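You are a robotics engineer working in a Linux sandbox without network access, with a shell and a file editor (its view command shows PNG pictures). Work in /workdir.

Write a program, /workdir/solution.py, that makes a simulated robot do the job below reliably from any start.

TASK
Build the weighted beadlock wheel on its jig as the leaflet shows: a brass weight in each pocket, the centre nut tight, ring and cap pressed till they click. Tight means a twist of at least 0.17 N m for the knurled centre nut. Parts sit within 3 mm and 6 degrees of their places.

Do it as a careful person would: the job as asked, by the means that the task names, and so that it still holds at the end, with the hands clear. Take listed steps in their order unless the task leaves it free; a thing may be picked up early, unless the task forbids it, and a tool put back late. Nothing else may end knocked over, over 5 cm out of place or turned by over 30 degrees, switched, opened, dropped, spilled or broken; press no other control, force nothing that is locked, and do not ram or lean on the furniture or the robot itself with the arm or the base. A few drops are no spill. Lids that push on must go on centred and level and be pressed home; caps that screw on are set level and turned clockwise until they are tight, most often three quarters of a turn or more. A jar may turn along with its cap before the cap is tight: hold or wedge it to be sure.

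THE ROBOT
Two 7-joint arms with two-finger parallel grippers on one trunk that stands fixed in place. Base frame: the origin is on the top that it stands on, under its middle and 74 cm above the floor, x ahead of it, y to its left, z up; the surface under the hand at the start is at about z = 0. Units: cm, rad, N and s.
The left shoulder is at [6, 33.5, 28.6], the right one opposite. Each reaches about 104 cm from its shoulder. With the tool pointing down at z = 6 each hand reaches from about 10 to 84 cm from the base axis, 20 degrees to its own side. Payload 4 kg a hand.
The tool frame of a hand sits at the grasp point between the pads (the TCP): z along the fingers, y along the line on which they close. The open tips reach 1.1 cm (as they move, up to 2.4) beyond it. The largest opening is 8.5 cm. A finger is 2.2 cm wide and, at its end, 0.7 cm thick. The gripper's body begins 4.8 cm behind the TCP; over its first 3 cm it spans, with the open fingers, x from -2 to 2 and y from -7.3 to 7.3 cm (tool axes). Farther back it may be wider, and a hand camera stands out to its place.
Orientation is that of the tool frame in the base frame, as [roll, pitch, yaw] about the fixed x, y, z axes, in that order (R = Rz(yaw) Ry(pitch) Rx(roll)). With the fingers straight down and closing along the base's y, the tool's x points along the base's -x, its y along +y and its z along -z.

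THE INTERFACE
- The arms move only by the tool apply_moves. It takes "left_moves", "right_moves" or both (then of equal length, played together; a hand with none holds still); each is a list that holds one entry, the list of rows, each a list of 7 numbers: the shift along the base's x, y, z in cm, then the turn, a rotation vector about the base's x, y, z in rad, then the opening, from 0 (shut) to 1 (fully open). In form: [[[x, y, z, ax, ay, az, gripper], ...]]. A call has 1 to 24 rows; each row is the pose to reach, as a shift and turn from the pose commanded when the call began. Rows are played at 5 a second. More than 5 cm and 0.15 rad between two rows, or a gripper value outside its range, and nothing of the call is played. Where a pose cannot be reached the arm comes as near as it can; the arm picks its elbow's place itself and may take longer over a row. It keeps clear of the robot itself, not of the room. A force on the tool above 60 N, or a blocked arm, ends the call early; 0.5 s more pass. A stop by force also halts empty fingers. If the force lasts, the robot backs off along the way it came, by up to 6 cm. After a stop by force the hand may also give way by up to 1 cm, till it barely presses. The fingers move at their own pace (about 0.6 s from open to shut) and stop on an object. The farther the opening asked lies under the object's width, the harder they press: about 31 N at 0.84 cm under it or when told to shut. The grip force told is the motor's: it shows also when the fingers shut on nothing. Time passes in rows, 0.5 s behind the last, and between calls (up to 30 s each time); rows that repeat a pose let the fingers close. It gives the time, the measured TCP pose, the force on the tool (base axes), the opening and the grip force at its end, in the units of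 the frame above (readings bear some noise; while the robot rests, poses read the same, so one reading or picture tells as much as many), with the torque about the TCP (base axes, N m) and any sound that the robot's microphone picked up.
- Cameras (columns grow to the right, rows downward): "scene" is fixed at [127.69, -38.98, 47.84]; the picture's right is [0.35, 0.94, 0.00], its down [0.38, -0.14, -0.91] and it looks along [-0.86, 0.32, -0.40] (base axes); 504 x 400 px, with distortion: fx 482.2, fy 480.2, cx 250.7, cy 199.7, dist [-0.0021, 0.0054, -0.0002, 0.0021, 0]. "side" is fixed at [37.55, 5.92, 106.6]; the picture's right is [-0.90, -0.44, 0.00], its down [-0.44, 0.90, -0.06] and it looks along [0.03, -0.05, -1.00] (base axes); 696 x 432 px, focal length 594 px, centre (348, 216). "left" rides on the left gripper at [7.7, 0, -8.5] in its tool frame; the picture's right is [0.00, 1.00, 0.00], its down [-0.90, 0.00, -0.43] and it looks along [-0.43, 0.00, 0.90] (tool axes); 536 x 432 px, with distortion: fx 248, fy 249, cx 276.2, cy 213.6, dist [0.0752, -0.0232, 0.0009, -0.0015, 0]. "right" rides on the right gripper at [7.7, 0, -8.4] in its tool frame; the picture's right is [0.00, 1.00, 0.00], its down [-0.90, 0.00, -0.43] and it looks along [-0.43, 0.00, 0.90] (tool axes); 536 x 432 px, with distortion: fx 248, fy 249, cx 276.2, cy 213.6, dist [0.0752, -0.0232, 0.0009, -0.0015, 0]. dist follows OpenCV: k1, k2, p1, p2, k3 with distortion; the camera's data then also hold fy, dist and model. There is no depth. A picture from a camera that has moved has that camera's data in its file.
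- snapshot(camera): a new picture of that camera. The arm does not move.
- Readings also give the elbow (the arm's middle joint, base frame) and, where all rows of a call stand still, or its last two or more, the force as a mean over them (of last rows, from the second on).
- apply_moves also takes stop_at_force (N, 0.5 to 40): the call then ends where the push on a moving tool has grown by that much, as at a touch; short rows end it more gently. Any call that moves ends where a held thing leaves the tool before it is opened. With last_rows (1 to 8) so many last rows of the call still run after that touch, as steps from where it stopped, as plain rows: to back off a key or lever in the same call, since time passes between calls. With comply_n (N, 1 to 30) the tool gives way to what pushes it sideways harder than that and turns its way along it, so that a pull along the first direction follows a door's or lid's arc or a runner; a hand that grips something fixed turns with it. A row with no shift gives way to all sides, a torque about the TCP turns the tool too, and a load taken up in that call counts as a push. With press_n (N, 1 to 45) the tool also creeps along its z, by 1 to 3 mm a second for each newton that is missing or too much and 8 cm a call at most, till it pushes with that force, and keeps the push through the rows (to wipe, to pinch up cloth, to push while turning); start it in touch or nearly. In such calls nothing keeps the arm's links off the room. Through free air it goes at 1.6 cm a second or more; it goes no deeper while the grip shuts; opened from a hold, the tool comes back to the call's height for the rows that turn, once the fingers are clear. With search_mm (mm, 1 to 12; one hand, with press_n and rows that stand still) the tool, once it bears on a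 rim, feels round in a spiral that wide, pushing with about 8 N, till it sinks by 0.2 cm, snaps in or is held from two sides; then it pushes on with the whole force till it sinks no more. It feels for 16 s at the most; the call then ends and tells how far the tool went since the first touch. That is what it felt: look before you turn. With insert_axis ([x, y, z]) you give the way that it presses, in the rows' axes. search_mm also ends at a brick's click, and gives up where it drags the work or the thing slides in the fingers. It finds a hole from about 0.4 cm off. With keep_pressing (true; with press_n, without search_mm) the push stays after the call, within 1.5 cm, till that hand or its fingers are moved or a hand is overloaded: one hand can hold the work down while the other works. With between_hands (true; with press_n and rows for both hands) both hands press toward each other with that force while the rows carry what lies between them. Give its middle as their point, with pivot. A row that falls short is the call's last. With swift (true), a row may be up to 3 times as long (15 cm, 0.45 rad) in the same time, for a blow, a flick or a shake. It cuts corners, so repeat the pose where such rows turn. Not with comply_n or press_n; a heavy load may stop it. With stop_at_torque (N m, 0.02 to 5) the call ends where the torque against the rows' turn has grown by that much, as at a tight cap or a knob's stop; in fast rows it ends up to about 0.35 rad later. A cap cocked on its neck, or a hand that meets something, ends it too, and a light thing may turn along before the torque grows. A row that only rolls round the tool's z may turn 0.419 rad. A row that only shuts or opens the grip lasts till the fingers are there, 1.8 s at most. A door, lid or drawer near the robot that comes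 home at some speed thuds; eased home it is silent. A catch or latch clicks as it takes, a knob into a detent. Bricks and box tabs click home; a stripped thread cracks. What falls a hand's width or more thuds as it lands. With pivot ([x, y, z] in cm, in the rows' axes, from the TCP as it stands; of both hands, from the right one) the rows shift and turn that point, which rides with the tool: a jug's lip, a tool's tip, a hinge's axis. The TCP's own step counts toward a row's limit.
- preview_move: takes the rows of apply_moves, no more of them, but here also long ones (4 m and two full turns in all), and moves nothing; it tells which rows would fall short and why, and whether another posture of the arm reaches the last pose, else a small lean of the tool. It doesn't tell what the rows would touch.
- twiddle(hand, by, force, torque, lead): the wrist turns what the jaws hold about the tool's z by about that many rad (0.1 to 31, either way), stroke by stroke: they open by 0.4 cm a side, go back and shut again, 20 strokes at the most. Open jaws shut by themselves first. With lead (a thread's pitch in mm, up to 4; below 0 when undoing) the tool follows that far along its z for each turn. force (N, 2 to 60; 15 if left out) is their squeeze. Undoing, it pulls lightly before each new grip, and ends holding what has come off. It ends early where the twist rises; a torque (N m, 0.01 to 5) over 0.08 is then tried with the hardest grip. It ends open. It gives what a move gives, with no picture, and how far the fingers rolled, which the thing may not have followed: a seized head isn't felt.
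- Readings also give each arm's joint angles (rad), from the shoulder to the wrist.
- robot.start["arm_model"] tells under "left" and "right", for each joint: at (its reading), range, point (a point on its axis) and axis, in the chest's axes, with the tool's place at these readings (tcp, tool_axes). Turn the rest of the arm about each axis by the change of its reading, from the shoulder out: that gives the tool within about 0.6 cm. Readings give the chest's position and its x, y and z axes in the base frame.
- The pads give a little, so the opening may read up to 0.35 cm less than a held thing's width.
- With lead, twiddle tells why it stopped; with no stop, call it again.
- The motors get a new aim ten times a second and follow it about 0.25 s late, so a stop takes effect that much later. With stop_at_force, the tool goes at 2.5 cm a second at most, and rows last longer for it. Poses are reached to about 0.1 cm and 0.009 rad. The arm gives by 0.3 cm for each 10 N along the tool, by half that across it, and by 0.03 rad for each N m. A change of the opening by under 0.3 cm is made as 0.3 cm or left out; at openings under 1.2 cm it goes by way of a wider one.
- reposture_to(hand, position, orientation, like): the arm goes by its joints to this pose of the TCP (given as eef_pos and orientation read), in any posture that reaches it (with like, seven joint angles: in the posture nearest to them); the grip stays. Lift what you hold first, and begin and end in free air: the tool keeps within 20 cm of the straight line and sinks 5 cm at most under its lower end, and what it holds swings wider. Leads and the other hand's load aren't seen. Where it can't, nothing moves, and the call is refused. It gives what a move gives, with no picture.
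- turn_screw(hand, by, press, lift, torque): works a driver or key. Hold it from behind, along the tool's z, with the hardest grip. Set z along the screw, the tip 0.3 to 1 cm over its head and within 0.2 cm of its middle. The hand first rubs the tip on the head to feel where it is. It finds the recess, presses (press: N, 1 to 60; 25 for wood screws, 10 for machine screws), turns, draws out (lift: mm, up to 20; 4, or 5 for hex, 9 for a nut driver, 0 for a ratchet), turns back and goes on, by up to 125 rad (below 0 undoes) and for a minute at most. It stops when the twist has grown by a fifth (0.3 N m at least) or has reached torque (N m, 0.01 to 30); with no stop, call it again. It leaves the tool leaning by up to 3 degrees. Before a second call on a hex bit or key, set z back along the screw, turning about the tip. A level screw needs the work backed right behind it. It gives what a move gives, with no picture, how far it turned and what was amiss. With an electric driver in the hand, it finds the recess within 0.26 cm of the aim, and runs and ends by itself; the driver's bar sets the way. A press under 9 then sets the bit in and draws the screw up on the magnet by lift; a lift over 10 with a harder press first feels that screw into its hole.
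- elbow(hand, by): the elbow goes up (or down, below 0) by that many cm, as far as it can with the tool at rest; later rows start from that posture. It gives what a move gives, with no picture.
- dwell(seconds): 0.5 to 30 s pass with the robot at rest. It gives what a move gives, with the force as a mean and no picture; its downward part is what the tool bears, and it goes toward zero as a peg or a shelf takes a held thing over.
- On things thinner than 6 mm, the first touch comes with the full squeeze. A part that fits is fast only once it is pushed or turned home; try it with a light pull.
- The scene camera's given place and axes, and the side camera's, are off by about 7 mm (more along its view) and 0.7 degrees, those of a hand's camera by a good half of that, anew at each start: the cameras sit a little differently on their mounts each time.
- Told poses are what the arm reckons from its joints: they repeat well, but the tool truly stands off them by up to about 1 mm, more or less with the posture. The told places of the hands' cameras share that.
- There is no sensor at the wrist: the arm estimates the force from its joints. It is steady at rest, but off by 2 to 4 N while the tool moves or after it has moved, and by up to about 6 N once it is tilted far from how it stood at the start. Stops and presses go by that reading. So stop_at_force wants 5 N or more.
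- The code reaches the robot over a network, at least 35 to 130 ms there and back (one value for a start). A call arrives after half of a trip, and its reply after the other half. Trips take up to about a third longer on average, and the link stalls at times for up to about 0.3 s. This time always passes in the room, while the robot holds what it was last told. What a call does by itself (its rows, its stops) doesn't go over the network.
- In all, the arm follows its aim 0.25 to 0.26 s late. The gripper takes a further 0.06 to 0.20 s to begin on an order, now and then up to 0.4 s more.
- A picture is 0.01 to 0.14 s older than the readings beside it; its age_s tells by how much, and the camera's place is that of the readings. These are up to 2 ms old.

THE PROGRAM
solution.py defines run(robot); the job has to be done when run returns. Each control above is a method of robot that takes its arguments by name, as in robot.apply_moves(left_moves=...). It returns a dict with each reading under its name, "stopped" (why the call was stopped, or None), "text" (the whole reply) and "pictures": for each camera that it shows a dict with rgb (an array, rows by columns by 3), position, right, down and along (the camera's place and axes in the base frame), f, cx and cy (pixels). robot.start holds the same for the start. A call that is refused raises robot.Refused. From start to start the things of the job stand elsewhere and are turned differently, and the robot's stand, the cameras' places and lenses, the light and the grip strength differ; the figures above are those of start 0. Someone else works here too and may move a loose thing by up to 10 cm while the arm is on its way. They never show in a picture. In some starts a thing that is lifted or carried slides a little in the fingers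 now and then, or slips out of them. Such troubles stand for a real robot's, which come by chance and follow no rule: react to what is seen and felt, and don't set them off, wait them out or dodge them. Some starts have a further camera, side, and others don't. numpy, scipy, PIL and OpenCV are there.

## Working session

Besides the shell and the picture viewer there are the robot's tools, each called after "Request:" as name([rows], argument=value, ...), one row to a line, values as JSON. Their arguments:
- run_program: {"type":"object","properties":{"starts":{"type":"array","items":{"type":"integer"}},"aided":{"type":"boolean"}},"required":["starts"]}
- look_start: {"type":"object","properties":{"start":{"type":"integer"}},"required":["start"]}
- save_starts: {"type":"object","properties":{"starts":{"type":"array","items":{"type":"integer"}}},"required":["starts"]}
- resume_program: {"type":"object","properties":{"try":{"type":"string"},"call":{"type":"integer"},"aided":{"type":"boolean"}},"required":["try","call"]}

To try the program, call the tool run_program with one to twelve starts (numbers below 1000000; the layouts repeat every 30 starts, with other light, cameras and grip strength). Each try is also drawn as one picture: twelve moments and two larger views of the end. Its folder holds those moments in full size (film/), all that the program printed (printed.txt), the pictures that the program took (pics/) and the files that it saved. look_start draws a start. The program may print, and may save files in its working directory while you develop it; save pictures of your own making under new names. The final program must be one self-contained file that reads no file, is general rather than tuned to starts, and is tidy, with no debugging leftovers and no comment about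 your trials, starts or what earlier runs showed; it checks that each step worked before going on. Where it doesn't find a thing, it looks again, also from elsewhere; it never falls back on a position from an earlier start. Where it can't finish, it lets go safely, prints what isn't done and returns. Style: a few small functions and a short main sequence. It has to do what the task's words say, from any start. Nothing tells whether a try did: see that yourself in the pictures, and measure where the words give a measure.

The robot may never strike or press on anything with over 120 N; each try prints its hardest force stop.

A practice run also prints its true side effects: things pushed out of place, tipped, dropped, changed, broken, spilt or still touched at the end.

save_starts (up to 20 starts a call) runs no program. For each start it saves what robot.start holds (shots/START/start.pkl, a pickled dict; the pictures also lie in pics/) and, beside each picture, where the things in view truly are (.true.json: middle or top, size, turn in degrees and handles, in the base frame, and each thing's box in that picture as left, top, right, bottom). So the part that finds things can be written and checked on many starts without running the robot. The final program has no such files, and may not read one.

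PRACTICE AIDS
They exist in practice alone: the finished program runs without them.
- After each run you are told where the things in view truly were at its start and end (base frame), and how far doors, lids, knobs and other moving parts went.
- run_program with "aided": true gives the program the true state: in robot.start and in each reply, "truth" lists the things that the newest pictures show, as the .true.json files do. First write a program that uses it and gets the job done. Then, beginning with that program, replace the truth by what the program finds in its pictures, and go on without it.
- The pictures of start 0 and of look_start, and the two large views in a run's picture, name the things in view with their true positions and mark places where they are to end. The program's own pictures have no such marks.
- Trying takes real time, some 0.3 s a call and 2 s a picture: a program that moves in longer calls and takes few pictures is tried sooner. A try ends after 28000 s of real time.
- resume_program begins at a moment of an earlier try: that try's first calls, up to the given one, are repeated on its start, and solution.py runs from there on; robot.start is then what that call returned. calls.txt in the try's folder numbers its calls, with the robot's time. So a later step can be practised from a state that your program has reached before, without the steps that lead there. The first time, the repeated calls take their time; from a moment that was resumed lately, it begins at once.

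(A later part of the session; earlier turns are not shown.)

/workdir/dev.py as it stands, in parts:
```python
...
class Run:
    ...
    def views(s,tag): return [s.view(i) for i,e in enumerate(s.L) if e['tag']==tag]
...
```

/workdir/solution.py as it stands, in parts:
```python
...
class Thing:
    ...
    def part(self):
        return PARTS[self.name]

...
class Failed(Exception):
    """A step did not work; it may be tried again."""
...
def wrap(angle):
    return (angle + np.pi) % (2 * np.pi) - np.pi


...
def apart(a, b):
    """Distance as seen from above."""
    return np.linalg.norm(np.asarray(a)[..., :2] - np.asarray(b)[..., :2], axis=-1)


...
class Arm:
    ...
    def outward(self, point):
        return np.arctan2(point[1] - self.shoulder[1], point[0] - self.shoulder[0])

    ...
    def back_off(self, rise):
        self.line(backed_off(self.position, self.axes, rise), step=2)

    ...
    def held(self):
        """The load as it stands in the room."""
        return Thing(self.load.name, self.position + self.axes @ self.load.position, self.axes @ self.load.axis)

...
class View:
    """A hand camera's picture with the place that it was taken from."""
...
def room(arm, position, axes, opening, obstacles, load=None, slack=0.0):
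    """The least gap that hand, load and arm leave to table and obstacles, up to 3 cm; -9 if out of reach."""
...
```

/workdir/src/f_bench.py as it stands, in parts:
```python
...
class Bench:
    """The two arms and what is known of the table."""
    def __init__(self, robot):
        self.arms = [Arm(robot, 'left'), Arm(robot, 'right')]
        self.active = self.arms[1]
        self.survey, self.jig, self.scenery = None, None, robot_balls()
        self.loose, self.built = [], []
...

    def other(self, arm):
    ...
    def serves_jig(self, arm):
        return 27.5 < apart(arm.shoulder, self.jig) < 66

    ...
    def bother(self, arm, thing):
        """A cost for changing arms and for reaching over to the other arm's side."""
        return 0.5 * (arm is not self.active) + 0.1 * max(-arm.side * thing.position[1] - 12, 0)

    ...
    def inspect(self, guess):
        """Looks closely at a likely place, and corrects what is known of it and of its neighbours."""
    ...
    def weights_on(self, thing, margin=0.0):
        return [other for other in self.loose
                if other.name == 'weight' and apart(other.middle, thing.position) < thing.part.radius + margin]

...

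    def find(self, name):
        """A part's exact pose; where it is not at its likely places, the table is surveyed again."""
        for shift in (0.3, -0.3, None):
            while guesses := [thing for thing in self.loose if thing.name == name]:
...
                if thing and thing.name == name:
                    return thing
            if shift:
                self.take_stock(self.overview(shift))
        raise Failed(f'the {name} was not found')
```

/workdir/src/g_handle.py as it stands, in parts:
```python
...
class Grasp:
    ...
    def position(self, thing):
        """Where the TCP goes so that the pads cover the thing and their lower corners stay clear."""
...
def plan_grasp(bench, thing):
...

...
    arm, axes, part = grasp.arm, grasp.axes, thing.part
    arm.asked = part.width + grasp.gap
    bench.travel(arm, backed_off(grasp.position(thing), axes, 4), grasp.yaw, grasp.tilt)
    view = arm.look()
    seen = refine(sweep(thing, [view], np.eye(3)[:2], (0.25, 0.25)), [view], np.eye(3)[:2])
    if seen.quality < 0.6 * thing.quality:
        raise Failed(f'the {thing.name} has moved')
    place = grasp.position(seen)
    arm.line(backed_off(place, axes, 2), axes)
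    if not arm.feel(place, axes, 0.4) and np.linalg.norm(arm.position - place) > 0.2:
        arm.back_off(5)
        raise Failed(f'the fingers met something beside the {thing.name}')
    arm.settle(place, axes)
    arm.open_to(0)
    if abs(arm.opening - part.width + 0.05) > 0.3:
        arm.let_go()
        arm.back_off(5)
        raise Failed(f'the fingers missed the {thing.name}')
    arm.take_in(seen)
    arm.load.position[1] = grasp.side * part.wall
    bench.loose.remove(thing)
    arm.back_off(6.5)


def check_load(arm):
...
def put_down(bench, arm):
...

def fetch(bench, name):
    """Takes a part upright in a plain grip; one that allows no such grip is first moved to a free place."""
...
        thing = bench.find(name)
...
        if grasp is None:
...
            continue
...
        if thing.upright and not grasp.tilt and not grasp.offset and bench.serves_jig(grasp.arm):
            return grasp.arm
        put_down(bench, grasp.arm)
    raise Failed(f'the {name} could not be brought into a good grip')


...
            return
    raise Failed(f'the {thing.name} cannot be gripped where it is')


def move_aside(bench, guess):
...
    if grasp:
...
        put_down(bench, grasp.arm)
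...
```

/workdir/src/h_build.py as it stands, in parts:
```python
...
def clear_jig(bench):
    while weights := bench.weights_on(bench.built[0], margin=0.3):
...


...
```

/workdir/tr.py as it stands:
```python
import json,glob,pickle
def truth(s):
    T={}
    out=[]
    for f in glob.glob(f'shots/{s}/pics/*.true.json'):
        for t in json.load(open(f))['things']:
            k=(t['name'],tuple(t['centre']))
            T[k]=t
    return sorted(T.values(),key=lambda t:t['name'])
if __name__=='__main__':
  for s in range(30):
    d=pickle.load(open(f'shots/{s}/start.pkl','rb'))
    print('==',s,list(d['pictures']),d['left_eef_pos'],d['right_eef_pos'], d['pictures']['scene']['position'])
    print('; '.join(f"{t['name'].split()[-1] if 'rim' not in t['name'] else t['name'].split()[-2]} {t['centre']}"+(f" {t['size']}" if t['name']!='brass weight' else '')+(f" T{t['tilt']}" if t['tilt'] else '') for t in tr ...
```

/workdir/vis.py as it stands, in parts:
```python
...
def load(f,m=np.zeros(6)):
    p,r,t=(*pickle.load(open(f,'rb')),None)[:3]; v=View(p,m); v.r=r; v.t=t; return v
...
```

```bash
cd /workdir && python3 - <<'E'
s=open('src/f_bench.py').read()
s=s.replace("thing = self.inspect(min(guesses, key=lambda t: apart(t.position, self.active.position)))","thing = self.inspect(min(guesses, key=self.awkwardness))")
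s=s.replace('''    def find(self, name):''','''    def awkwardness(self, thing):
        """Things by the mast and things on their sides are left till there is more room."""
        return 9 * max(16 - apart(thing.position, [0, 0]), 0) + 99 * (not thing.upright) + self.bother(self.active, thing) \\
            - self.active.side * thing.position[1]

    def find(self, name):''')
s=s.replace("        self.phase = 0.0  # of the inner rim's pockets\n","        self.phase, self.empty = 0.0, []  # directions of the inner rim's first pocket and of its empty ones\n")
open('src/f_bench.py','w').write(s)
s=open('src/g_handle.py').read()
s=s.replace('''def pick(bench, thing):
    """Takes a thing off the table; gives the grasp."""
    grasp = plan_grasp(bench, thing)
    if grasp is None:
        raise Failed(f'the {thing.name} cannot be gripped where it is')
    arm''','''def pick(bench, thing, grasp):
    arm''').replace("    arm.back_off(6.5)\n    return grasp\n","    arm.back_off(6.5)\n")
a=s.index("def fetch(")
s=s[:a]+'''def fetch(bench, name):
    """Takes a part upright in a plain grip; one that allows no such grip is first moved to a free place."""
    for _ in range(6):
        thing = bench.find(name)
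        grasp = None if name == 'disc' and bench.weights_on(thing) else plan_grasp(bench, thing)
        if grasp is None:
            make_room(bench, thing)
            continue
        pick(bench, thing, grasp)
        if thing.upright and not grasp.tilt and not grasp.offset and bench.serves_jig(grasp.arm):
            return grasp.arm
        put_down(bench, grasp.arm)
    raise Failed(f'the {name} could not be brought into a good grip')


def make_room(bench, thing):
    """Moves the nearest loose thing away from one that cannot be gripped."""
    for other in sorted(bench.loose, key=lambda other: apart(other.position, thing.position) - other.part.radius):
        if other is not thing and apart(other.position, thing.position) < 16 and move_aside(bench, other):
            return
    raise Failed(f'the {thing.name} cannot be gripped where it is')


def move_aside(bench, guess):
    """Tells whether the place is clear now."""
    thing = bench.inspect(guess) if guess in bench.loose else None
    grasp = thing and plan_grasp(bench, thing)
    if grasp:
        pick(bench, thing, grasp)
        put_down(bench, grasp.arm)
    return bool(grasp or not thing)

'''
open('src/g_handle.py','w').write(s)
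s=open('src/h_build.py').read()
s=s.replace('''        move_aside(bench, weights[0])
''','''        if not move_aside(bench, weights[0]):
            make_room(bench, bench.loose[-1])
''')
open('src/h_build.py','w').write(s)
E
cat > dev_hook.py <<'E'

import sys,pickle,traceback,time
NM={'hex hub':'hub','brass disc':'disc','inner rim':'inner rim','trail tyre':'tyre','retaining plate':'plate','spoked outer rim':'outer rim','brass weight':'weight','beadlock ring':'ring','knurled centre nut':'nut','hub cap':'cap','leaflet':'leaflet','weight block':'block','ring rest':'rest'}
LOG=[]; TAG=['']; ST=dict(t=0,calls=0,truth=None,bench=None)
_print=print
def print(*a): _print(f"[{ST['t']:.0f}s c{ST['calls']} v{len(LOG)}]",*a)
def _look(self):
    r=self.robot.snapshot(camera=self.hand); p=dict(r['pictures'][self.hand]); v=View(p,self); ST['truth']=r.get('truth')
    LOG.append(dict(tag=TAG[0],hand=self.hand,jpg=cv2.imencode('.png',p['rgb'])[1],pic={k:x for k,x in p.items() if k!='rgb'},pose=v.hand,truth=r.get('truth'),time=ST['t'],load=self.load and (self.load.name,self.load.position.copy(),self.load.axis.copy())))
    return v
Arm.look=_look
STD=('time_s','left_','right_','chest','left joints allow','right joints allow')
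class Timed:
    def __init__(s,r): s._r=r; s.start=r.start; s.Refused=r.Refused; s.t0=time.time()
    def __getattr__(s,n):
        f=getattr(s._r,n)
        def g(**k):
            ST['calls']+=1; r=f(**k); ST['t']=r.get('time_s',ST['t'])
            if n!='snapshot':
                h=k.get('hand') or ('left' if 'left_moves' in k else 'right')
                ex=[l.replace('the force on the tool changed by as much as was asked','F').split('; the commanded pose')[0][:230] for l in r['text'].split('\n') if l and not l.startswith(STD)]
                if ex or 'press_n' in k: print('    ~',n if n!='apply_moves' else '',h[0],{a:b for a,b in k.items() if not a.endswith('moves') and a not in('hand','stop_at_force')} or '',r[h+'_eef_pos'],'F',r[h+'_wrist_force'],ex,r[h+'_joint angles'] if 'reach' in r['text'] else '')
            return r
        return g
def terr(t):
    if not ST['truth'] or t is None: return ''
    c=[x for x in ST['truth'] if NM[x['name']]==t.name]
    if not c: return 'notruth'
    x=min(c,key=lambda x:np.linalg.norm(x['centre']-t.middle)); return f"err{t.middle-x['centre']}"+(f" T{x['tilt']}" if x['tilt'] else '')
def sh(t): return 'None' if t is None else f"{t.name}{t.position}"+('' if t.axis[2]>.999 else f" ax{t.axis}")+f" q{t.quality:.2f}"
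def hook(owner,name,before=None,after=None,tag=None):
    f=owner[name] if isinstance(owner,dict) else getattr(owner,name)
    def g(*a,**k):
        old=TAG[0]
        if tag: TAG[0]=tag(*a)
        if before: print(before(*a))
        try: r=f(*a,**k)
        finally: TAG[0]=old
        if after: print(after(r,*a))
        return r
    if isinstance(owner,dict): owner[name]=g
    else: setattr(owner,name,g)
G=globals()
hook(Bench,'overview',tag=lambda *a:'survey' if not LOG else f'survey{len(LOG)}')
hook(Bench,'take_stock',after=lambda r,b,v:'stock '+' '.join(f"{t.name}{t.position[:2].round()}{t.quality:.2f}" for t in b.loose))
hook(Bench,'calibrate',tag=lambda *a:'cal',after=lambda r,b,a:f"cal {a.hand} {a.mount*[1,1,1,57,57,57]} {a.jig}")
hook(Bench,'inspect',tag=lambda b,g:f'close {g.name} {len(LOG)} {g.position[0]:.2f} {g.position[1]:.2f} {g.position[2]:.2f}',after=lambda r,b,g:f"  inspect {g.name}{g.position[:2]} -> {sh(r)} {terr(r)}")
hook(G,'pick',tag=lambda b,t,g:f'hover {t.name}',after=lambda r,b,t,g:f"  picked {g.arm.hand} rel{wrap(g.yaw-g.arm.outward(t.position)):.1f} tilt{g.tilt} off{g.offset} gap{g.gap} o{g.arm.opening} load {sh(g.arm.load)}")
def _cl(r,arm):
    return f"  inhand {sh(r)} d{(r.position-ST['held'].position)@arm.axes} ax{(r.axis@arm.axes)[:2]} {terr(ST['held'])} o{arm.opening}"
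hook(G,'check_load',tag=lambda a:(ST.update(held=a.held),f'inhand {a.load.name}')[1],after=_cl)
hook(G,'put_down',after=lambda r,b,a:f"  put down {sh(b.loose[-1])}")
hook(G,'lower',after=lambda r,a,t,*k:f"  lower {r} {a.held.position-t}")
hook(G,'read_pockets',tag=lambda *a:'pockets',after=lambda r,b,a:f"  pockets phase {np.degrees(b.phase):.1f} empty {len(b.empty)} true "+str([x['yaw']%60 for x in ST['truth'] or [] if x['name']=='inner rim']))
hook(G,'build',before=lambda b,n:f'== {n}')
_init=Bench.__init__
def _i(s,r): _init(s,r); ST['bench']=s
Bench.__init__=_i
_run=run
def run(robot):
    sys.stdout=open('log.txt','w',buffering=1); np.set_printoptions(precision=2,suppress=True,linewidth=200)
    r=Timed(robot)
    try: _run(r)
    except Exception: print(traceback.format_exc())
    b=ST['bench']; pickle.dump(dict(views=LOG,mount={a.hand:a.mount for a in b.arms},jig={a.hand:a.jig for a in b.arms}),open('views.pkl','wb'))
    print('wall',round(time.time()-r.t0),'cpu',round(time.process_time()))
E
cat src/*.py dev_hook.py > solution.py && python3 -c "import solution" && python3 -m pyflakes solution.py 2>/dev/null | head; wc -l src/*.py | tail -1
```

```text
 1190 total
```

Request:
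run_program(starts=[35,25,31,38], aided=true)

```text
start 35: the program ran to its end; ended at 526 s after 295 calls; force stops 0; side effects: none; picture: runs/021_start35/film.png
truly, at the start (base frame, cm): hex hub middle [44.0, -2.9, 3.9], turned 5.0 degrees; brass disc middle [38.3, -8.6, 0.4], turned 85.0 degrees; inner rim middle [17.2, 14.6, 0.9], turned -58.0 degrees; trail tyre middle [41.4, 26.2, 1.9], turned -86.0 degrees; retaining plate middle [45.8, 4.0, 0.6], turned -123.0 degrees; spoked outer rim middle [18.7, -7.4, 0.6], turned 109.0 degrees; brass weight middle [33.9, 2.6, 1.1], turned 25.0 degrees; brass weight middle [16.3, 21.0, 1.1], turned 128.0 degrees; brass weight middle [46.6, 10.2, 1.1], turned 27.0 degrees; brass weight middle [30.0, -7.2, 1.9], turned -10.0 degrees; brass weight middle [29.0, -14.1, 1.1], turned -64.0 degrees; brass weight middle [49.7, 15.6, 1.1], turned -11.0 degrees; beadlock ring middle [38.0, -30.4, 2.5], turned -86.0 degrees; knurled centre nut middle [44.7, -8.9, 0.8], turned 133.0 degrees; hub cap middle [19.1, -14.8, 0.6], turned -83.0 degrees; weight block middle [29.2, 11.0, 0.6], turned -90.0 degrees
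truly, at the end (base frame, cm): hex hub middle [30.5, -5.0, 6.1], turned -29.0 degrees; brass disc middle [30.5, -5.0, 3.7], turned 126.0 degrees; inner rim middle [30.5, -5.0, 4.9], turned -88.0 degrees; trail tyre middle [41.4, 26.2, 1.9], turned -86.0 degrees; retaining plate middle [45.8, 4.0, 0.6], turned -123.0 degrees; spoked outer rim middle [18.7, -7.4, 0.6], turned 109.0 degrees; brass weight middle [30.4, -3.5, 5.5], turned 36.0 degrees; brass weight middle [16.3, 21.0, 1.1], turned 128.0 degrees; brass weight middle [29.2, -4.2, 5.5], turned 141.0 degrees; brass weight middle [31.8, -4.1, 5.5], turned -69.0 degrees; brass weight middle [31.9, -5.6, 5.5], turned -129.0 degrees; brass weight middle [29.2, -5.8, 5.5], turned -25.0 degrees; beadlock ring middle [38.0, -30.4, 2.5], turned -86.0 degrees; knurled centre nut middle [44.7, -8.9, 0.8], turned 133.0 degrees; hub cap middle [19.1, -14.8, 0.6], turned -83.0 degrees

start 25: the program ran to its end; ended at 149 s after 65 calls; force stops 0; side effects: none; picture: runs/021_start25/film.png
truly, at the start (base frame, cm): hex hub middle [24.1, -31.3, 3.9], turned -56.0 degrees; brass disc middle [20.1, -10.6, 0.4], turned -78.0 degrees; inner rim middle [15.7, 0.1, 0.9], turned 93.0 degrees; trail tyre middle [35.0, 29.9, 1.9], turned -16.0 degrees; retaining plate middle [16.2, 28.9, 0.6], turned 99.0 degrees; spoked outer rim middle [8.1, -43.5, 0.6], turned -58.0 degrees; brass weight middle [26.0, -18.6, 1.1], turned 89.0 degrees; brass weight middle [31.1, 17.9, 1.1], turned 71.0 degrees; brass weight middle [35.0, 2.9, 1.1], turned -95.0 degrees; brass weight middle [22.8, 32.1, 1.1], turned 10.0 degrees; brass weight middle [39.8, 13.5, 1.1], turned -163.0 degrees; brass weight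 middle [20.3, -9.2, 1.8], turned -125.0 degrees; beadlock ring middle [37.2, -26.1, 2.5], turned -89.0 degrees; knurled centre nut middle [30.7, -9.2, 0.8], turned -155.0 degrees; hub cap middle [28.3, 0.9, 0.6], turned -17.0 degrees; ring rest middle [37.2, -21.9, 1.1], turned -89.0 degrees
truly, at the end (base frame, cm): hex hub middle [24.1, -31.3, 3.9], turned -56.0 degrees; brass disc middle [20.1, -10.6, 0.4], turned -78.0 degrees; inner rim middle [15.7, 0.1, 0.9], turned 93.0 degrees; trail tyre middle [35.0, 29.9, 1.9], turned -16.0 degrees; retaining plate middle [16.2, 28.9, 0.6], turned 99.0 degrees; spoked outer rim middle [8.1, -43.5, 0.6], turned -58.0 degrees; brass weight middle [26.0, -18.6, 1.1], turned 89.0 degrees; brass weight middle [31.1, 17.9, 1.1], turned 71.0 degrees; brass weight middle [35.0, 2.9, 1.1], turned -95.0 degrees; brass weight middle [22.8, 32.1, 1.1], turned 10.0 degrees; brass weight middle [39.8, 13.5, 1.1], turned -163.0 degrees; brass weight middle [20.3, -9.2, 1.8], turned -125.0 degrees; beadlock ring middle [37.2, -26.1, 2.5], turned -89.0 degrees; knurled centre nut middle [30.7, -9.2, 0.8], turned -155.0 degrees; hub cap middle [28.3, 0.9, 0.6], turned -17.0 degrees

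start 31: the program ran to its end; ended at 494 s after 268 calls; force stops 0; side effects: none; picture: runs/021_start31/film.png
truly, at the start (base frame, cm): hex hub middle [27.4, -23.0, 3.9], turned 37.0 degrees; brass disc middle [21.8, -9.6, 0.4], turned 115.0 degrees; inner rim middle [38.3, -21.7, 0.9], turned 73.0 degrees; trail tyre middle [46.9, 19.4, 1.9], turned 101.0 degrees; retaining plate middle [31.2, 21.7, 0.6], turned 92.0 degrees; spoked outer rim middle [26.7, -54.8, 0.6], turned 178.0 degrees; brass weight middle [26.1, 17.3, 1.1], turned 63.0 degrees; brass weight middle [11.2, 2.7, 1.1], turned -51.0 degrees; brass weight middle [35.6, -6.9, 1.1], turned -157.0 degrees; brass weight middle [41.1, -4.0, 1.1], turned -11.0 degrees; brass weight middle [43.9, -7.5, 1.1], turned -147.0 degrees; brass weight middle [43.8, -29.3, 1.1], turned 31.0 degrees; beadlock ring middle [35.1, -40.5, 2.5], turned -78.0 degrees; knurled centre nut middle [22.5, -24.1, 0.8], turned -131.0 degrees; hub cap middle [19.4, -42.4, 0.6], turned -81.0 degrees; leaflet middle [60.0, -15.1, 13.3], turned -85.0 degrees
truly, at the end (base frame, cm): hex hub middle [30.5, -15.0, 6.1], turned 31.0 degrees; brass disc middle [30.5, -15.0, 3.7], turned 129.0 degrees; inner rim middle [30.5, -15.1, 4.9], turned 99.0 degrees; trail tyre middle [46.9, 19.4, 1.9], turned 101.0 degrees; retaining plate middle [31.2, 21.7, 0.6], turned 92.0 degrees; spoked outer rim middle [26.7, -54.8, 0.6], turned 178.0 degrees; brass weight middle [26.1, 17.3, 1.1], turned 63.0 degrees; brass weight middle [11.2, 2.7, 1.1], turned -51.0 degrees; brass weight middle [30.3, -13.6, 5.5], turned -96.0 degrees; brass weight middle [29.1, -14.5, 5.5], turned 103.0 degrees; brass weight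 middle [31.8, -14.1, 5.5], turned -145.0 degrees; brass weight middle [32.0, -15.6, 5.5], turned 20.0 degrees; beadlock ring middle [35.1, -40.5, 2.5], turned -78.0 degrees; knurled centre nut middle [22.5, -24.1, 0.8], turned -131.0 degrees; hub cap middle [19.4, -42.4, 0.6], turned -81.0 degrees; ring rest middle [34.2, -36.4, 1.1], turned -78.0 degrees

start 38: the program ran to its end; ended at 599 s after 323 calls; force stops 0; side effects: none; picture: runs/021_start38/film.png
truly, at the start (base frame, cm): hex hub middle [51.6, -23.8, 3.9], turned -70.0 degrees; brass disc middle [10.1, -20.4, 0.4], turned 51.0 degrees; inner rim middle [35.0, 46.1, 0.9], turned -71.0 degrees; trail tyre middle [41.8, 30.5, 1.9], turned -87.0 degrees; retaining plate middle [17.6, 41.0, 0.6], turned 40.0 degrees; spoked outer rim middle [26.2, 2.7, 0.6], turned -153.0 degrees; brass weight middle [24.7, 44.5, 1.1], turned 66.0 degrees; brass weight middle [39.9, 2.4, 1.1], turned -12.0 degrees; brass weight middle [32.7, 27.6, 1.1], turned -114.0 degrees; brass weight middle [34.9, -1.1, 1.1], turned -173.0 degrees; brass weight middle [23.9, 24.3, 1.1], turned -147.0 degrees; brass weight middle [33.0, 20.9, 1.1], turned 91.0 degrees; beadlock ring middle [40.1, -16.4, 2.5], turned -81.0 degrees; knurled centre nut middle [26.4, -12.3, 0.8], turned 160.0 degrees; hub cap middle [47.4, -13.6, 0.6], turned 32.0 degrees; ring rest middle [39.4, -12.3, 1.1], turned -81.0 degrees
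truly, at the end (base frame, cm): hex hub middle [30.5, 10.0, 6.1], turned 30.0 degrees; brass disc middle [30.5, 10.0, 3.7], turned 50.0 degrees; inner rim middle [30.5, 10.0, 4.9], turned -146.0 degrees; trail tyre middle [41.8, 30.5, 1.9], turned -87.0 degrees; retaining plate middle [17.6, 41.0, 0.6], turned 40.0 degrees; spoked outer rim middle [26.2, 2.7, 0.6], turned -153.0 degrees; brass weight middle [31.9, 9.3, 5.5], turned -84.0 degrees; brass weight middle [30.4, 11.5, 5.5], turned 39.0 degrees; brass weight middle [29.3, 9.1, 5.5], turned 112.0 degrees; brass weight middle [31.8, 10.8, 5.5], turned -177.0 degrees; brass weight middle [23.9, 24.3, 1.1], turned -147.0 degrees; brass weight middle [29.2, 10.6, 5.5], turned 95.0 degrees; beadlock ring middle [40.1, -16.4, 2.5], turned -81.0 degrees; knurled centre nut middle [26.4, -12.3, 0.8], turned 160.0 degrees; hub cap middle [47.4, -13.6, 0.6], turned 32.0 degrees
```

```bash
cd /workdir; for d in runs/021*; do echo $d; wc -l < $d/log.txt; tail -3 $d/log.txt | cut -c1-250; done; head -70 runs/021_start31/log.txt | cut -c1-220
```

```text
runs/021_start25
5
[142s c63 v24]     ~  r  [28.4, -7.14, 12.43] F [-0.9, 0.5, -0.5] ['right hand out of reach, approached as far as the arm can: row 7 (row 7: joint 1, 7 at its end (1 is at the shoulder); short by 1.6 cm and 0.017 rad)'] [3.06, -0.819, 1.733, 2.15, 0.
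[142s c63 v24] Stopped, as the right arm found no way to [26. -5. 11.]. Not done: hub, disc, inner rim, weight, plate, tyre, outer rim, ring, nut, cap.
[149s c65 v24] wall 170 cpu 6
runs/021_start31
70
[483s c264 v70] == weight
[484s c266 v71] Stopped, as the right arm found no way to [25. 17.  9.]. Not done: weight, plate, tyre, outer rim, ring, nut, cap.
[494s c268 v71] wall 750 cpu 17
runs/021_start35
72
[514s c291 v78] == weight
[516s c293 v79] Stopped, as the right arm found no way to [17. 21.  9.]. Not done: weight, plate, tyre, outer rim, ring, nut, cap.
[526s c295 v79] wall 732 cpu 20
runs/021_start38
81
[591s c321 v83]   inspect weight[23.78 24.33] -> weight[23.78 24.33  0.  ] q0.46 err[-0.12  0.03  0.  ]
[591s c321 v83] Stopped, as the weight cannot be gripped where it is. Not done: weight, plate, tyre, outer rim, ring, nut, cap.
[599s c323 v83] wall 776 cpu 24
[89s c41 v16] stock tyre[47. 20.]0.86 hub[ 27. -23.]0.87 disc[ 22. -10.]0.87 ring[ 35. -41.]0.59 cap[ 19. -42.]0.63 plate[32. 22.]0.76 inner rim[ 38. -22.]0.48 outer rim[ 27. -55.]0.42 nut[ 22. -24.]0.63 weight[26. 17.]0
[123s c59 v24] cal left [ 0.19 -0.29  0.04 -0.1   0.1  -0.15] [ 30.53 -15.02   0.  ]
[156s c78 v32] cal right [ 0.3  -0.25  0.21  0.55  0.09 -0.43] [ 30.47 -15.04   0.  ]
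[156s c78 v32] stock tyre[47. 20.]0.88 hub[ 28. -23.]0.95 disc[ 22. -10.]0.94 ring[ 35. -40.]0.84 cap[ 19. -42.]0.88 plate[31. 22.]0.93 inner rim[ 27. -55.]0.63 outer rim[ 38. -22.]0.62 nut[ 22. -24.]0.85 weight[44. -8.]
[156s c78 v32] == hub
[170s c83 v34]   inspect hub[ 27.5  -22.75] -> hub[ 27.4 -23.    0. ] q0.31 err[ 0. -0.  0.]
[190s c94 v35]   picked left rel0.0 tilt0 off0 gap1.1 o1.41 load hub[0.05 0.   3.64] ax[-0.01  0.   -1.  ] q0.00
[192s c96 v36]   inhand hub[ 30.45 -14.94   4.72] q0.23 d[-0.16  0.    0.04] ax[0.02 0.  ] err[-0.1   0.13  0.06] o1.41
[199s c103 v36]     ~  l  [30.45, -14.95, 6.51] F [1.4, 1.4, 1.2] ['stopped in row 9 (left hand): F'] 
[200s c104 v36]     ~  l {'press_n': 6, 'stop_at_torque': 0.1} [30.43, -15.0, 6.55] F [0.3, 0.8, -0.5] ['stopped in row 4 (left hand): the torque grew by the amount asked'] 
[203s c106 v36]     ~  l  [30.44, -14.91, 6.52] F [0.7, 0.0, 0.9] ['stopped in row 9 (left hand): F'] 
[207s c107 v36]     ~  l {'press_n': 6, 'stop_at_torque': 0.1} [30.49, -14.94, 6.16] F [0.6, -1.3, 0.6] ['stopped in row 12 (left hand): the torque grew by the amount asked'] 
[208s c108 v36]     ~  l  [30.51, -14.93, 5.97] F [1.8, -1.2, -1.7] ['stopped in row 2 (left hand): F'] 
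[208s c108 v36]   lower True [-0.04  0.09  0.13]
[211s c110 v36] == disc
[219s c114 v38]   inspect disc[21.75 -9.5 ] -> disc[21.8 -9.6  0. ] q0.58 err[ 0.   -0.   -0.04]
[230s c123 v39]   picked left rel0.0 tilt0 off0 gap1.1 o4.96 load disc[-0.01  0.    2.27] ax[-0. -0. -1.] q0.00
[232s c125 v40]   inhand disc[ 30.59 -15.06  10.85] q0.67 d[ 0.03  0.   -0.05] ax[-0.01 -0.  ] err[-0.02  0.07 -0.04] o4.96
[242s c130 v40]     ~  l  [30.55, -15.14, 5.75] F [0.0, -0.5, -0.5] ['stopped in row 7 (left hand): F'] 
[253s c131 v40]     ~  l {'press_n': 10, 'search_mm': 3} [30.37, -14.94, 5.36] F [1.2, 1.0, -0.5] ['the left tool went since the first touch: [-0.18, 0.19, -0.31]', 'stopped in row 8 (left hand): it sank and bears again,
[254s c132 v40]   lower True [-0.14  0.04 -0.09]
[257s c134 v40] == inner rim
[271s c140 v42]   inspect inner rim[ 26.75 -55.  ] -> outer rim[ 26.63 -54.71   0.  ] q0.44 err[-0.07  0.09  0.04]
[280s c144 v44]   inspect inner rim[ 38.   -21.75] -> inner rim[ 38.23 -21.71   0.  ] q0.46 err[-0.07 -0.01  0.  ]
[291s c153 v45]   picked right rel0.0 tilt0 off0 gap1.1 o4.74 load inner rim[0.   0.   2.85] ax[ 0.  0. -1.] q0.00
[294s c155 v46]   inhand inner rim[ 30.35 -15.12  10.7 ] q0.57 d[-0.13  0.    0.02] ax[-0.04  0.  ] err[-0.05 -0.05  0.02] o4.74
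[303s c160 v46]     ~  r  [30.46, -15.05, 6.85] F [-0.1, 1.0, 2.3] ['stopped in row 4 (right hand): F'] 
[303s c160 v46]   lower True [ 0.01 -0.02 -0.  ]
[309s c164 v47]   pockets phase -30.0 empty 6 true [30.0]
[309s c164 v47] == weight
[316s c168 v49]   inspect weight[ 43.75 -29.25] -> weight[ 43.72 -29.29   0.  ] q0.49 err[-0.08  0.01  0.  ]
[325s c175 v50]   picked right rel0.0 tilt0 off0 gap1.1 o1.09 load weight[-0.02  0.    3.84] ax[-0. -0. -1.] q0.00
[329s c177 v51]   inhand weight[ 31.38 -15.65   6.79] ax[-0.08  0.05  1.  ] q0.44 d[-0.45 -0.    0.79] ax[-0.1 -0. ] err[-0.21  0.11 -0.03] T1 o1.09
[333s c180 v51]     ~  r  [31.88, -15.81, 9.62] F [0.2, 1.2, 0.8] ['stopped in row 10 (right hand): F'] 
[338s c181 v51]     ~  r {'press_n': 10, 'search_mm': 3} [31.75, -15.78, 8.22] F [0.7, 1.6, 3.5] ['the right tool went since the first touch: [-0.12, 0.05, -1.37]', 'stopped in row 8 (right hand): it sank and bears again
[340s c182 v51]   lower True [-0.08  0.08 -0.17]
[344s c186 v52]   pockets phase -32.5 empty 5 true [28.0]
[344s c186 v52] == weight
[351s c190 v54]   inspect weight[44.  -7.5] -> weight[43.88 -7.48  0.  ] q0.47 err[-0.02  0.02  0.  ]
[361s c198 v55]   picked right rel0.1 tilt0 off0 gap1.1 o1.09 load weight[0.01 0.   3.81] ax[-0. -0. -1.] q0.00
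[363s c200 v56]   inhand weight[ 31.7  -14.41   7.65] ax[0.06 0.04 1.  ] q0.34 d[-0.15  0.   -0.03] ax[ 0.07 -0.  ] err[-0.07 -0.04  0.02] T1 o1.09
[366s c202 v56]     ~  r  [31.89, -14.22, 9.42] F [-0.6, -0.7, -1.3] ['stopped in row 10 (right hand): F'] 
[384s c203 v56]     ~  r {'press_n': 10, 'search_mm': 3} [31.75, -14.19, 9.01] F [0.1, -2.5, 7.0] ['the right tool went since the first touch: [-0.14, 0.13, 0.0]'] 
[384s c204 v56]   lower True [-0.09  0.13 -0.15]
[390s c208 v57]   pockets phase -29.0 empty 4 true [31.0]
[390s c208 v57] == weight
[397s c212 v59]   inspect weight[35.75 -7.  ] -> weight[35.56 -6.91  0.  ] q0.52 err[-0.04 -0.01  0.  ]
[408s c221 v60]   picked right rel0.0 tilt0 off0 gap1.1 o1.09 load weight[0.02 0.   3.88] ax[ 0. -0. -1.] q0.00
[410s c223 v61]   inhand weight[ 30.45 -13.37   7.69] ax[-0.    0.07  1.  ] q0.33 d[ 0.08  0.   -0.16] ax[ 0.07 -0.  ] err[ 0.05 -0.15  0.03] T1 o1.09
[415s c227 v61]     ~  r  [30.43, -13.53, 9.54] F [0.3, -0.1, -0.2] ['stopped in row 10 (right hand): F'] 
[433s c228 v61]     ~  r {'press_n': 10, 'search_mm': 3} [30.3, -13.59, 8.99] F [5.2, -0.6, 7.1] ['the right tool went since the first touch: [-0.22, -0.1, -0.01]'] 
[433s c229 v61]   lower True [-0.26 -0.08 -0.21]
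[438s c233 v62]   pockets phase -22.5 empty 3 true [38.0]
[438s c233 v62] == weight
[446s c237 v64]   inspect weight[41.01 -3.98] -> weight[41.05 -3.98  0.  ] q0.52 err[-0.05  0.02  0.  ]
[456s c246 v65]   picked right rel0.0 tilt0 off0 gap1.1 o1.09 load weight[0.05 0.   3.91] ax[ 0. -0. -1.] q0.00
[462s c248 v66]   inhand weight[ 28.81 -14.34   7.99] ax[-0.06  0.02  1.  ] q0.32 d[ 0.2   0.   -0.36] ax[ 0.07 -0.  ] err[ 0.2  -0.02  0.03] T1 o1.09
[467s c252 v66]     ~  r  [28.99, -14.39, 9.7] F [1.7, 0.7, -0.2] ['stopped in row 10 (right hand): F'] 
[471s c253 v66]     ~  r {'press_n': 10, 'search_mm': 3} [29.08, -14.5, 9.06] F [2.6, 0.4, 0.5] ['the right tool went since the first touch: [0.08, -0.09, -0.59]', 'stopped in row 8 (right hand): it sank and bears again,
[471s c254 v66]   lower True [ 0.01 -0.01 -0.2 ]
[476s c258 v67]   pockets phase -21.0 empty 2 true [39.0]
[476s c258 v67] == weight
[480s c260 v68] Trying again: the right arm found no way to [25. 17.  9.].
[480s c260 v68] == weight
[481s c262 v69] Trying again: the right arm found no way to [25. 17.  9.].
[481s c262 v69] == weight
[483s c264 v70] Trying again: the right arm found no way to [25. 17.  9.].
[483s c264 v70] == weight
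[484s c266 v71] Stopped, as the right arm found no way to [25. 17.  9.]. Not done: weight, plate, tyre, outer rim, ring, nut, cap.
[494s c268 v71] wall 750 cpu 17
```

```bash
cd /workdir && wc -l src/*.py dev_hook.py dev.py && cat src/a_base.py
```

```text
  256 src/a_base.py
   74 src/b_view.py
   55 src/c_survey.py
  157 src/d_fit.py
   84 src/e_plan.py
  173 src/f_bench.py
  178 src/g_handle.py
  213 src/h_build.py
   66 dev_hook.py
   29 dev.py
 1285 total
"""Builds the weighted beadlock wheel on its jig. Lengths are in cm, angles in rad, forces in N."""
from dataclasses import dataclass, field
from functools import cached_property
from itertools import product

import cv2
import numpy as np
from scipy import ndimage
from scipy.optimize import least_squares
from scipy.spatial.distance import cdist
from scipy.spatial.transform import Rotation

UP = np.array([0.0, 0.0, 1.0])
FULL_OPENING = 8.5
WRIST = 31.0  # behind the TCP
CLEAR_ROWS = 245  # picture rows above the fingers
COLOURS = 'mat', 'brass', 'wood', 'red', 'blue', 'dark', 'pale'
EDGE = 1.0  # contrast of a faint edge
STATIONS = ((31, -1.0, (-1.6, 0, 1.6)), (36, -0.4, (2.1, 0, -2.1)),  # radius, swing, turns of the wrist
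            (31, 0.5, (-1.6, 1.6)), (60, -0.55, (1.6, -1.6)))
FOUND = 0.17  # the least quality of a fit that counts
CELL = 0.25
GRID = np.stack(np.meshgrid(np.arange(-8, 96, CELL), np.arange(-72, 72, CELL), 0, indexing='ij'), -1)[:, :, 0]


@dataclass
class Part:
    colours: tuple      # the colours that it may show
    profile: list       # stacked tubes: inner radius, outer radius, bottom, top
    signs: list         # how it shows from above: colours, height, inner radius, outer radius
    width: float = 0.0  # between the pads
    tip: float = 0.0    # height of the fingertips over its underside
    floor: float = 0.1  # the lowest that a corner of a leaning finger may come
    seat: float = 0.0   # height of its underside in the wheel
    wall: float = 0.0   # how far off its axis it is gripped

    @property
    def radius(self):
        return max(tube[1] for tube in self.profile)

    @property
    def height(self):
        return max(tube[3] for tube in self.profile)


GREY = 'dark', 'pale'
PARTS = {
    'jig': Part(GREY, [(0, 4.8, 0, 0.8), (0, 1.6, 0.8, 3.0)],
                [(GREY, 0.8, 2, 4.5), (GREY, 2.6, 0, 1.5), (('mat',), 0.8, 5.2, 6)]),
    'hub': Part(('blue',), [(0, 0.75, 0, 0.8), (0, 1.2, 0.8, 1.1), (0, 0.7, 1.1, 3.1), (0, 0.37, 3.1, 7.8)],
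                [(('blue',), 0.8, 0, 0.7)], 1.4, 1.3, 1.2, 2.2),
    'disc': Part(('brass',), [(0.75, 2.48, 0.05, 0.72)], [(('brass',), 0.8, 1, 2.3)], 5.0, 0.15, 0.1, 3.3),
    'inner rim': Part(GREY, [(0.72, 2.83, 0.05, 0.45), (0.72, 2.33, 0.45, 1.8)],
                      [(('pale',), 0.8, 2.2, 2.7), (GREY, 1.6, 0, 2.2), (('mat',), 0, 3.5, 4.2)], 4.7, 0.7, 0.5, 4.0),
    'weight': Part(('brass',), [(0, 0.53, 0.05, 2.2)], [(('brass',), 1.6, 0, 0.4)], 1.1, 1.4, 0.1, 4.4),
    'plate': Part(('pale',), [(0.39, 2.3, 0, 0.33), (0.39, 0.78, 0.33, 1.15)],
                  [(('pale',), 0, 0.8, 2), (('mat',), 0, 2.6, 3)], 1.6, 0.45, 0.4, 6.6),
    'tyre': Part(GREY, [(2.43, 5.35, 0, 3.8)], [(('dark',), 3.8, 2.8, 5.2), (('mat',), 0, 7.5, 8.5)],
                 3.15, 2.75, 1.5, 4.4, 3.77),
    'outer rim': Part(GREY, [(1.92, 2.85, 0.45, 0.88), (1.92, 2.2, 0.88, 1.28), (0.4, 1.07, 0, 1.28)],
                      [(('pale',), 0.8, 2.2, 2.7), (GREY, 0.8, 0, 1), (('mat',), 0, 3.5, 4.2)], 5.7, 0.45, 0.1, 7.8),
    'ring': Part(('red',), [(2.22, 2.85, 0, 0.5)], [(('red',), 2.6, 2.2, 2.85)], 5.7, 0.1, 0.1, 8.7),
    'nut': Part(GREY, [(0.39, 1.19, 0.1, 0.95), (0.39, 0.72, 0.95, 1.55)],
                [(('dark',), 0.8, 0, 1), (('mat',), 0, 2, 2.6)], 2.4, 0.2, 0.1, 9.7),
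    'cap': Part(('red',), [(0, 1.16, 0.05, 0.8), (0, 0.98, 0.8, 1.15)],
                [(('red',), 0.8, 0, 1), (('mat',), 0, 2, 2.6)], 2.3, 0.3, 0.1, 10.2),
}
ORDER = 'hub', 'disc', 'inner rim', *['weight'] * 6, 'plate', 'tyre', 'outer rim', 'ring', 'nut', 'cap'
LEVELS = np.array([0, 0.7, 0.8, 1.2, 2.2])  # mat, disc, jig's base, weight block, ring rest
SHAFT_TOP = 10.0


@dataclass(eq=False)
class Thing:
    name: str
    position: np.ndarray  # the middle of its underside
    axis: np.ndarray = field(default_factory=UP.copy)
    quality: float = 0.0

    @property
    def part(self):
        return PARTS[self.name]

    @property
    def middle(self):
        return self.position + self.axis * self.part.height / 2

    @property
    def upright(self):
        return self.axis[2] > 0.99

    @cached_property
    def frame(self):
        return Rotation.align_vectors([self.axis], [UP])[0].as_matrix()


class Failed(Exception):
    """A step did not work; it may be tried again."""


# ---------------------------------------------------------------- geometry

def wrap(angle):
    return (angle + np.pi) % (2 * np.pi) - np.pi


def heading(angle):
    return np.stack([np.cos(angle), np.sin(angle), 0 * angle], -1)


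def at_height(point, z):
    return np.array([point[0], point[1], z], float)


def apart(a, b):
    """Distance as seen from above."""
    return np.linalg.norm(np.asarray(a)[..., :2] - np.asarray(b)[..., :2], axis=-1)


def tool_axes(yaw, tilt=0.0):
    """Fingers down, the camera toward yaw, the wrist leaning toward the camera by tilt."""
    return Rotation.from_euler('ZY', [yaw, tilt]).as_matrix() * [1, -1, -1]


def backed_off(position, axes, rise):
    return position + axes[:, 2] * rise / axes[2, 2]


def tip_reach(width):
    """How far the fingertips stand beyond the TCP at an opening."""
    return np.sqrt(32.66 - (width / 2 - 0.6) ** 2) - 3.3


# ---------------------------------------------------------------- the arms

class Arm:
    def __init__(self, robot, hand):
        self.robot, self.hand = robot, hand
        self.side = 1 if hand == 'left' else -1
        self.shoulder = np.array([6.0, 33.2 * self.side, 28.6])
        self.reading = robot.start
        self.asked = min(self.opening, FULL_OPENING)
        self.mount = np.zeros(6)
        self.jig = None   # where this arm's readings have the jig
        self.load = None  # the thing in the fingers, in the tool's frame

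    @property
    def position(self):
        return np.array(self.reading[self.hand + '_eef_pos'])

    @property
    def axes(self):
        return Rotation.from_euler('xyz', self.reading[self.hand + '_orientation']).as_matrix()

    @property
    def opening(self):
        return self.reading[self.hand + '_opening']

    @property
    def yaw(self):
        return np.arctan2(self.axes[0, 1], -self.axes[1, 1])

    @property
    def tilt(self):
        return np.arcsin(-self.axes[2, 0])

    def outward(self, point):
        return np.arctan2(point[1] - self.shoulder[1], point[0] - self.shoulder[0])

    def station(self, radius, swing, z):
        """A point by its distance from the shoulder and its swing away from the other arm."""
        return at_height(self.shoulder + radius * heading(swing * self.side), z)

    def told(self, words):
        return words in self.reading['text']

    def play(self, poses, **options):
        """Runs through the poses; tells whether the last one was reached."""
        for first in range(0, len(poses), 24):
            rows = [[*(p - self.position), *Rotation.from_matrix(axes @ self.axes.T).as_rotvec(),
                     self.asked / FULL_OPENING] for p, axes in poses[first:first + 24]]
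            self.reading = self.robot.apply_moves(**{self.hand + '_moves': [np.array(rows).tolist()]}, **options)
            if self.load and self.told('left the tool'):
                name, self.load = self.load.name, None
                raise Failed(f'the {name} slipped out of the fingers')
            if self.reading['stopped'] or self.told('out of reach'):
                return False
        return True

    def line(self, position, axes=None, step=4.0, **options):
        shift = position - self.position
        turn = Rotation.from_matrix((self.axes if axes is None else axes) @ self.axes.T).as_rotvec()
        rows = int(max(np.linalg.norm(shift) / step, np.linalg.norm(turn) / 0.12)) + 1
        return self.play([(self.position + t * shift, Rotation.from_rotvec(t * turn).as_matrix() @ self.axes)
                          for t in np.arange(1, rows + 1) / rows], **options)

    def route(self, position, yaw, tilt=0.0, height=0.0):
        """Poses that back off to a height, swing the wrist round the shoulder and come in along the fingers."""
        def polar(place, yaw, tilt, height):
            place = backed_off(place, tool_axes(yaw, tilt), max(height - place[2], 0))
            wrist = place - WRIST * tool_axes(yaw, tilt)[:, 2]
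            return [apart(wrist, self.shoulder), self.outward(wrist), place[2], wrap(yaw - self.outward(wrist)), tilt]

        def pose(radius, swing, z, turn, tilt):
            axes = tool_axes(swing + turn, tilt)
            return at_height(self.shoulder + radius * heading(swing) + WRIST * axes[:, 2], z), axes

        here, there = (self.position, self.yaw, self.tilt), (position, yaw, tilt)
        marks = np.array([polar(*here, 0), polar(*here, height), polar(*there, height), polar(*there, 0)])
        roll = -self.side * self.reading[self.hand + '_joint angles'][6]
        marks[:2, 3] = roll + wrap(marks[:2, 3] - roll)
        poses = []
        for begin, end in zip(marks, marks[1:]):
            d = abs(end - begin)
            length = np.linalg.norm([d[0], d[1] * max(begin[0], end[0]), d[2]])
            length += WRIST * np.hypot(d[4], (d[1] + d[3]) * max(abs(begin[4]), abs(end[4])))
            rows = int(np.ceil(max(length / 3, np.hypot(d[1] + d[3], d[4]) / 0.13)))
            poses += [pose(*mark) for mark in np.linspace(begin, end, rows + 1)]
        return poses[1:]

    def settle(self, position, axes):
        """Goes to a pose nearby as exactly as the arm can."""
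        self.line(position, axes)
        for _ in range(2):
            if np.linalg.norm(position - self.position) > 0.04:
                self.line(0.3 * self.position + 0.7 * position, axes)

    def feel(self, position, axes=None, step=0.25):
        """Goes slowly and stops at a touch; tells whether the way was free."""
        return self.line(position, axes, step, stop_at_force=6)

    def press(self, force, rows=8, **options):
        self.play([(self.position, self.axes)] * rows, press_n=force, **options)

    def back_off(self, rise):
        self.line(backed_off(self.position, self.axes, rise), step=2)

    @property
    def held(self):
        """The load as it stands in the room."""
        return Thing(self.load.name, self.position + self.axes @ self.load.position, self.axes @ self.load.axis)

    def take_in(self, thing):
        self.load = Thing(thing.name, (thing.position - self.position) @ self.axes, thing.axis @ self.axes)

    def let_go(self, gap=0.9):
        self.load = None
        self.open_to(self.opening + gap)

    def open_to(self, width):
        self.asked = float(np.clip(width, 0, FULL_OPENING))
        self.play([(self.position, self.axes)])

    def look(self):
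        return View(self.robot.snapshot(camera=self.hand)['pictures'][self.hand], self)
```

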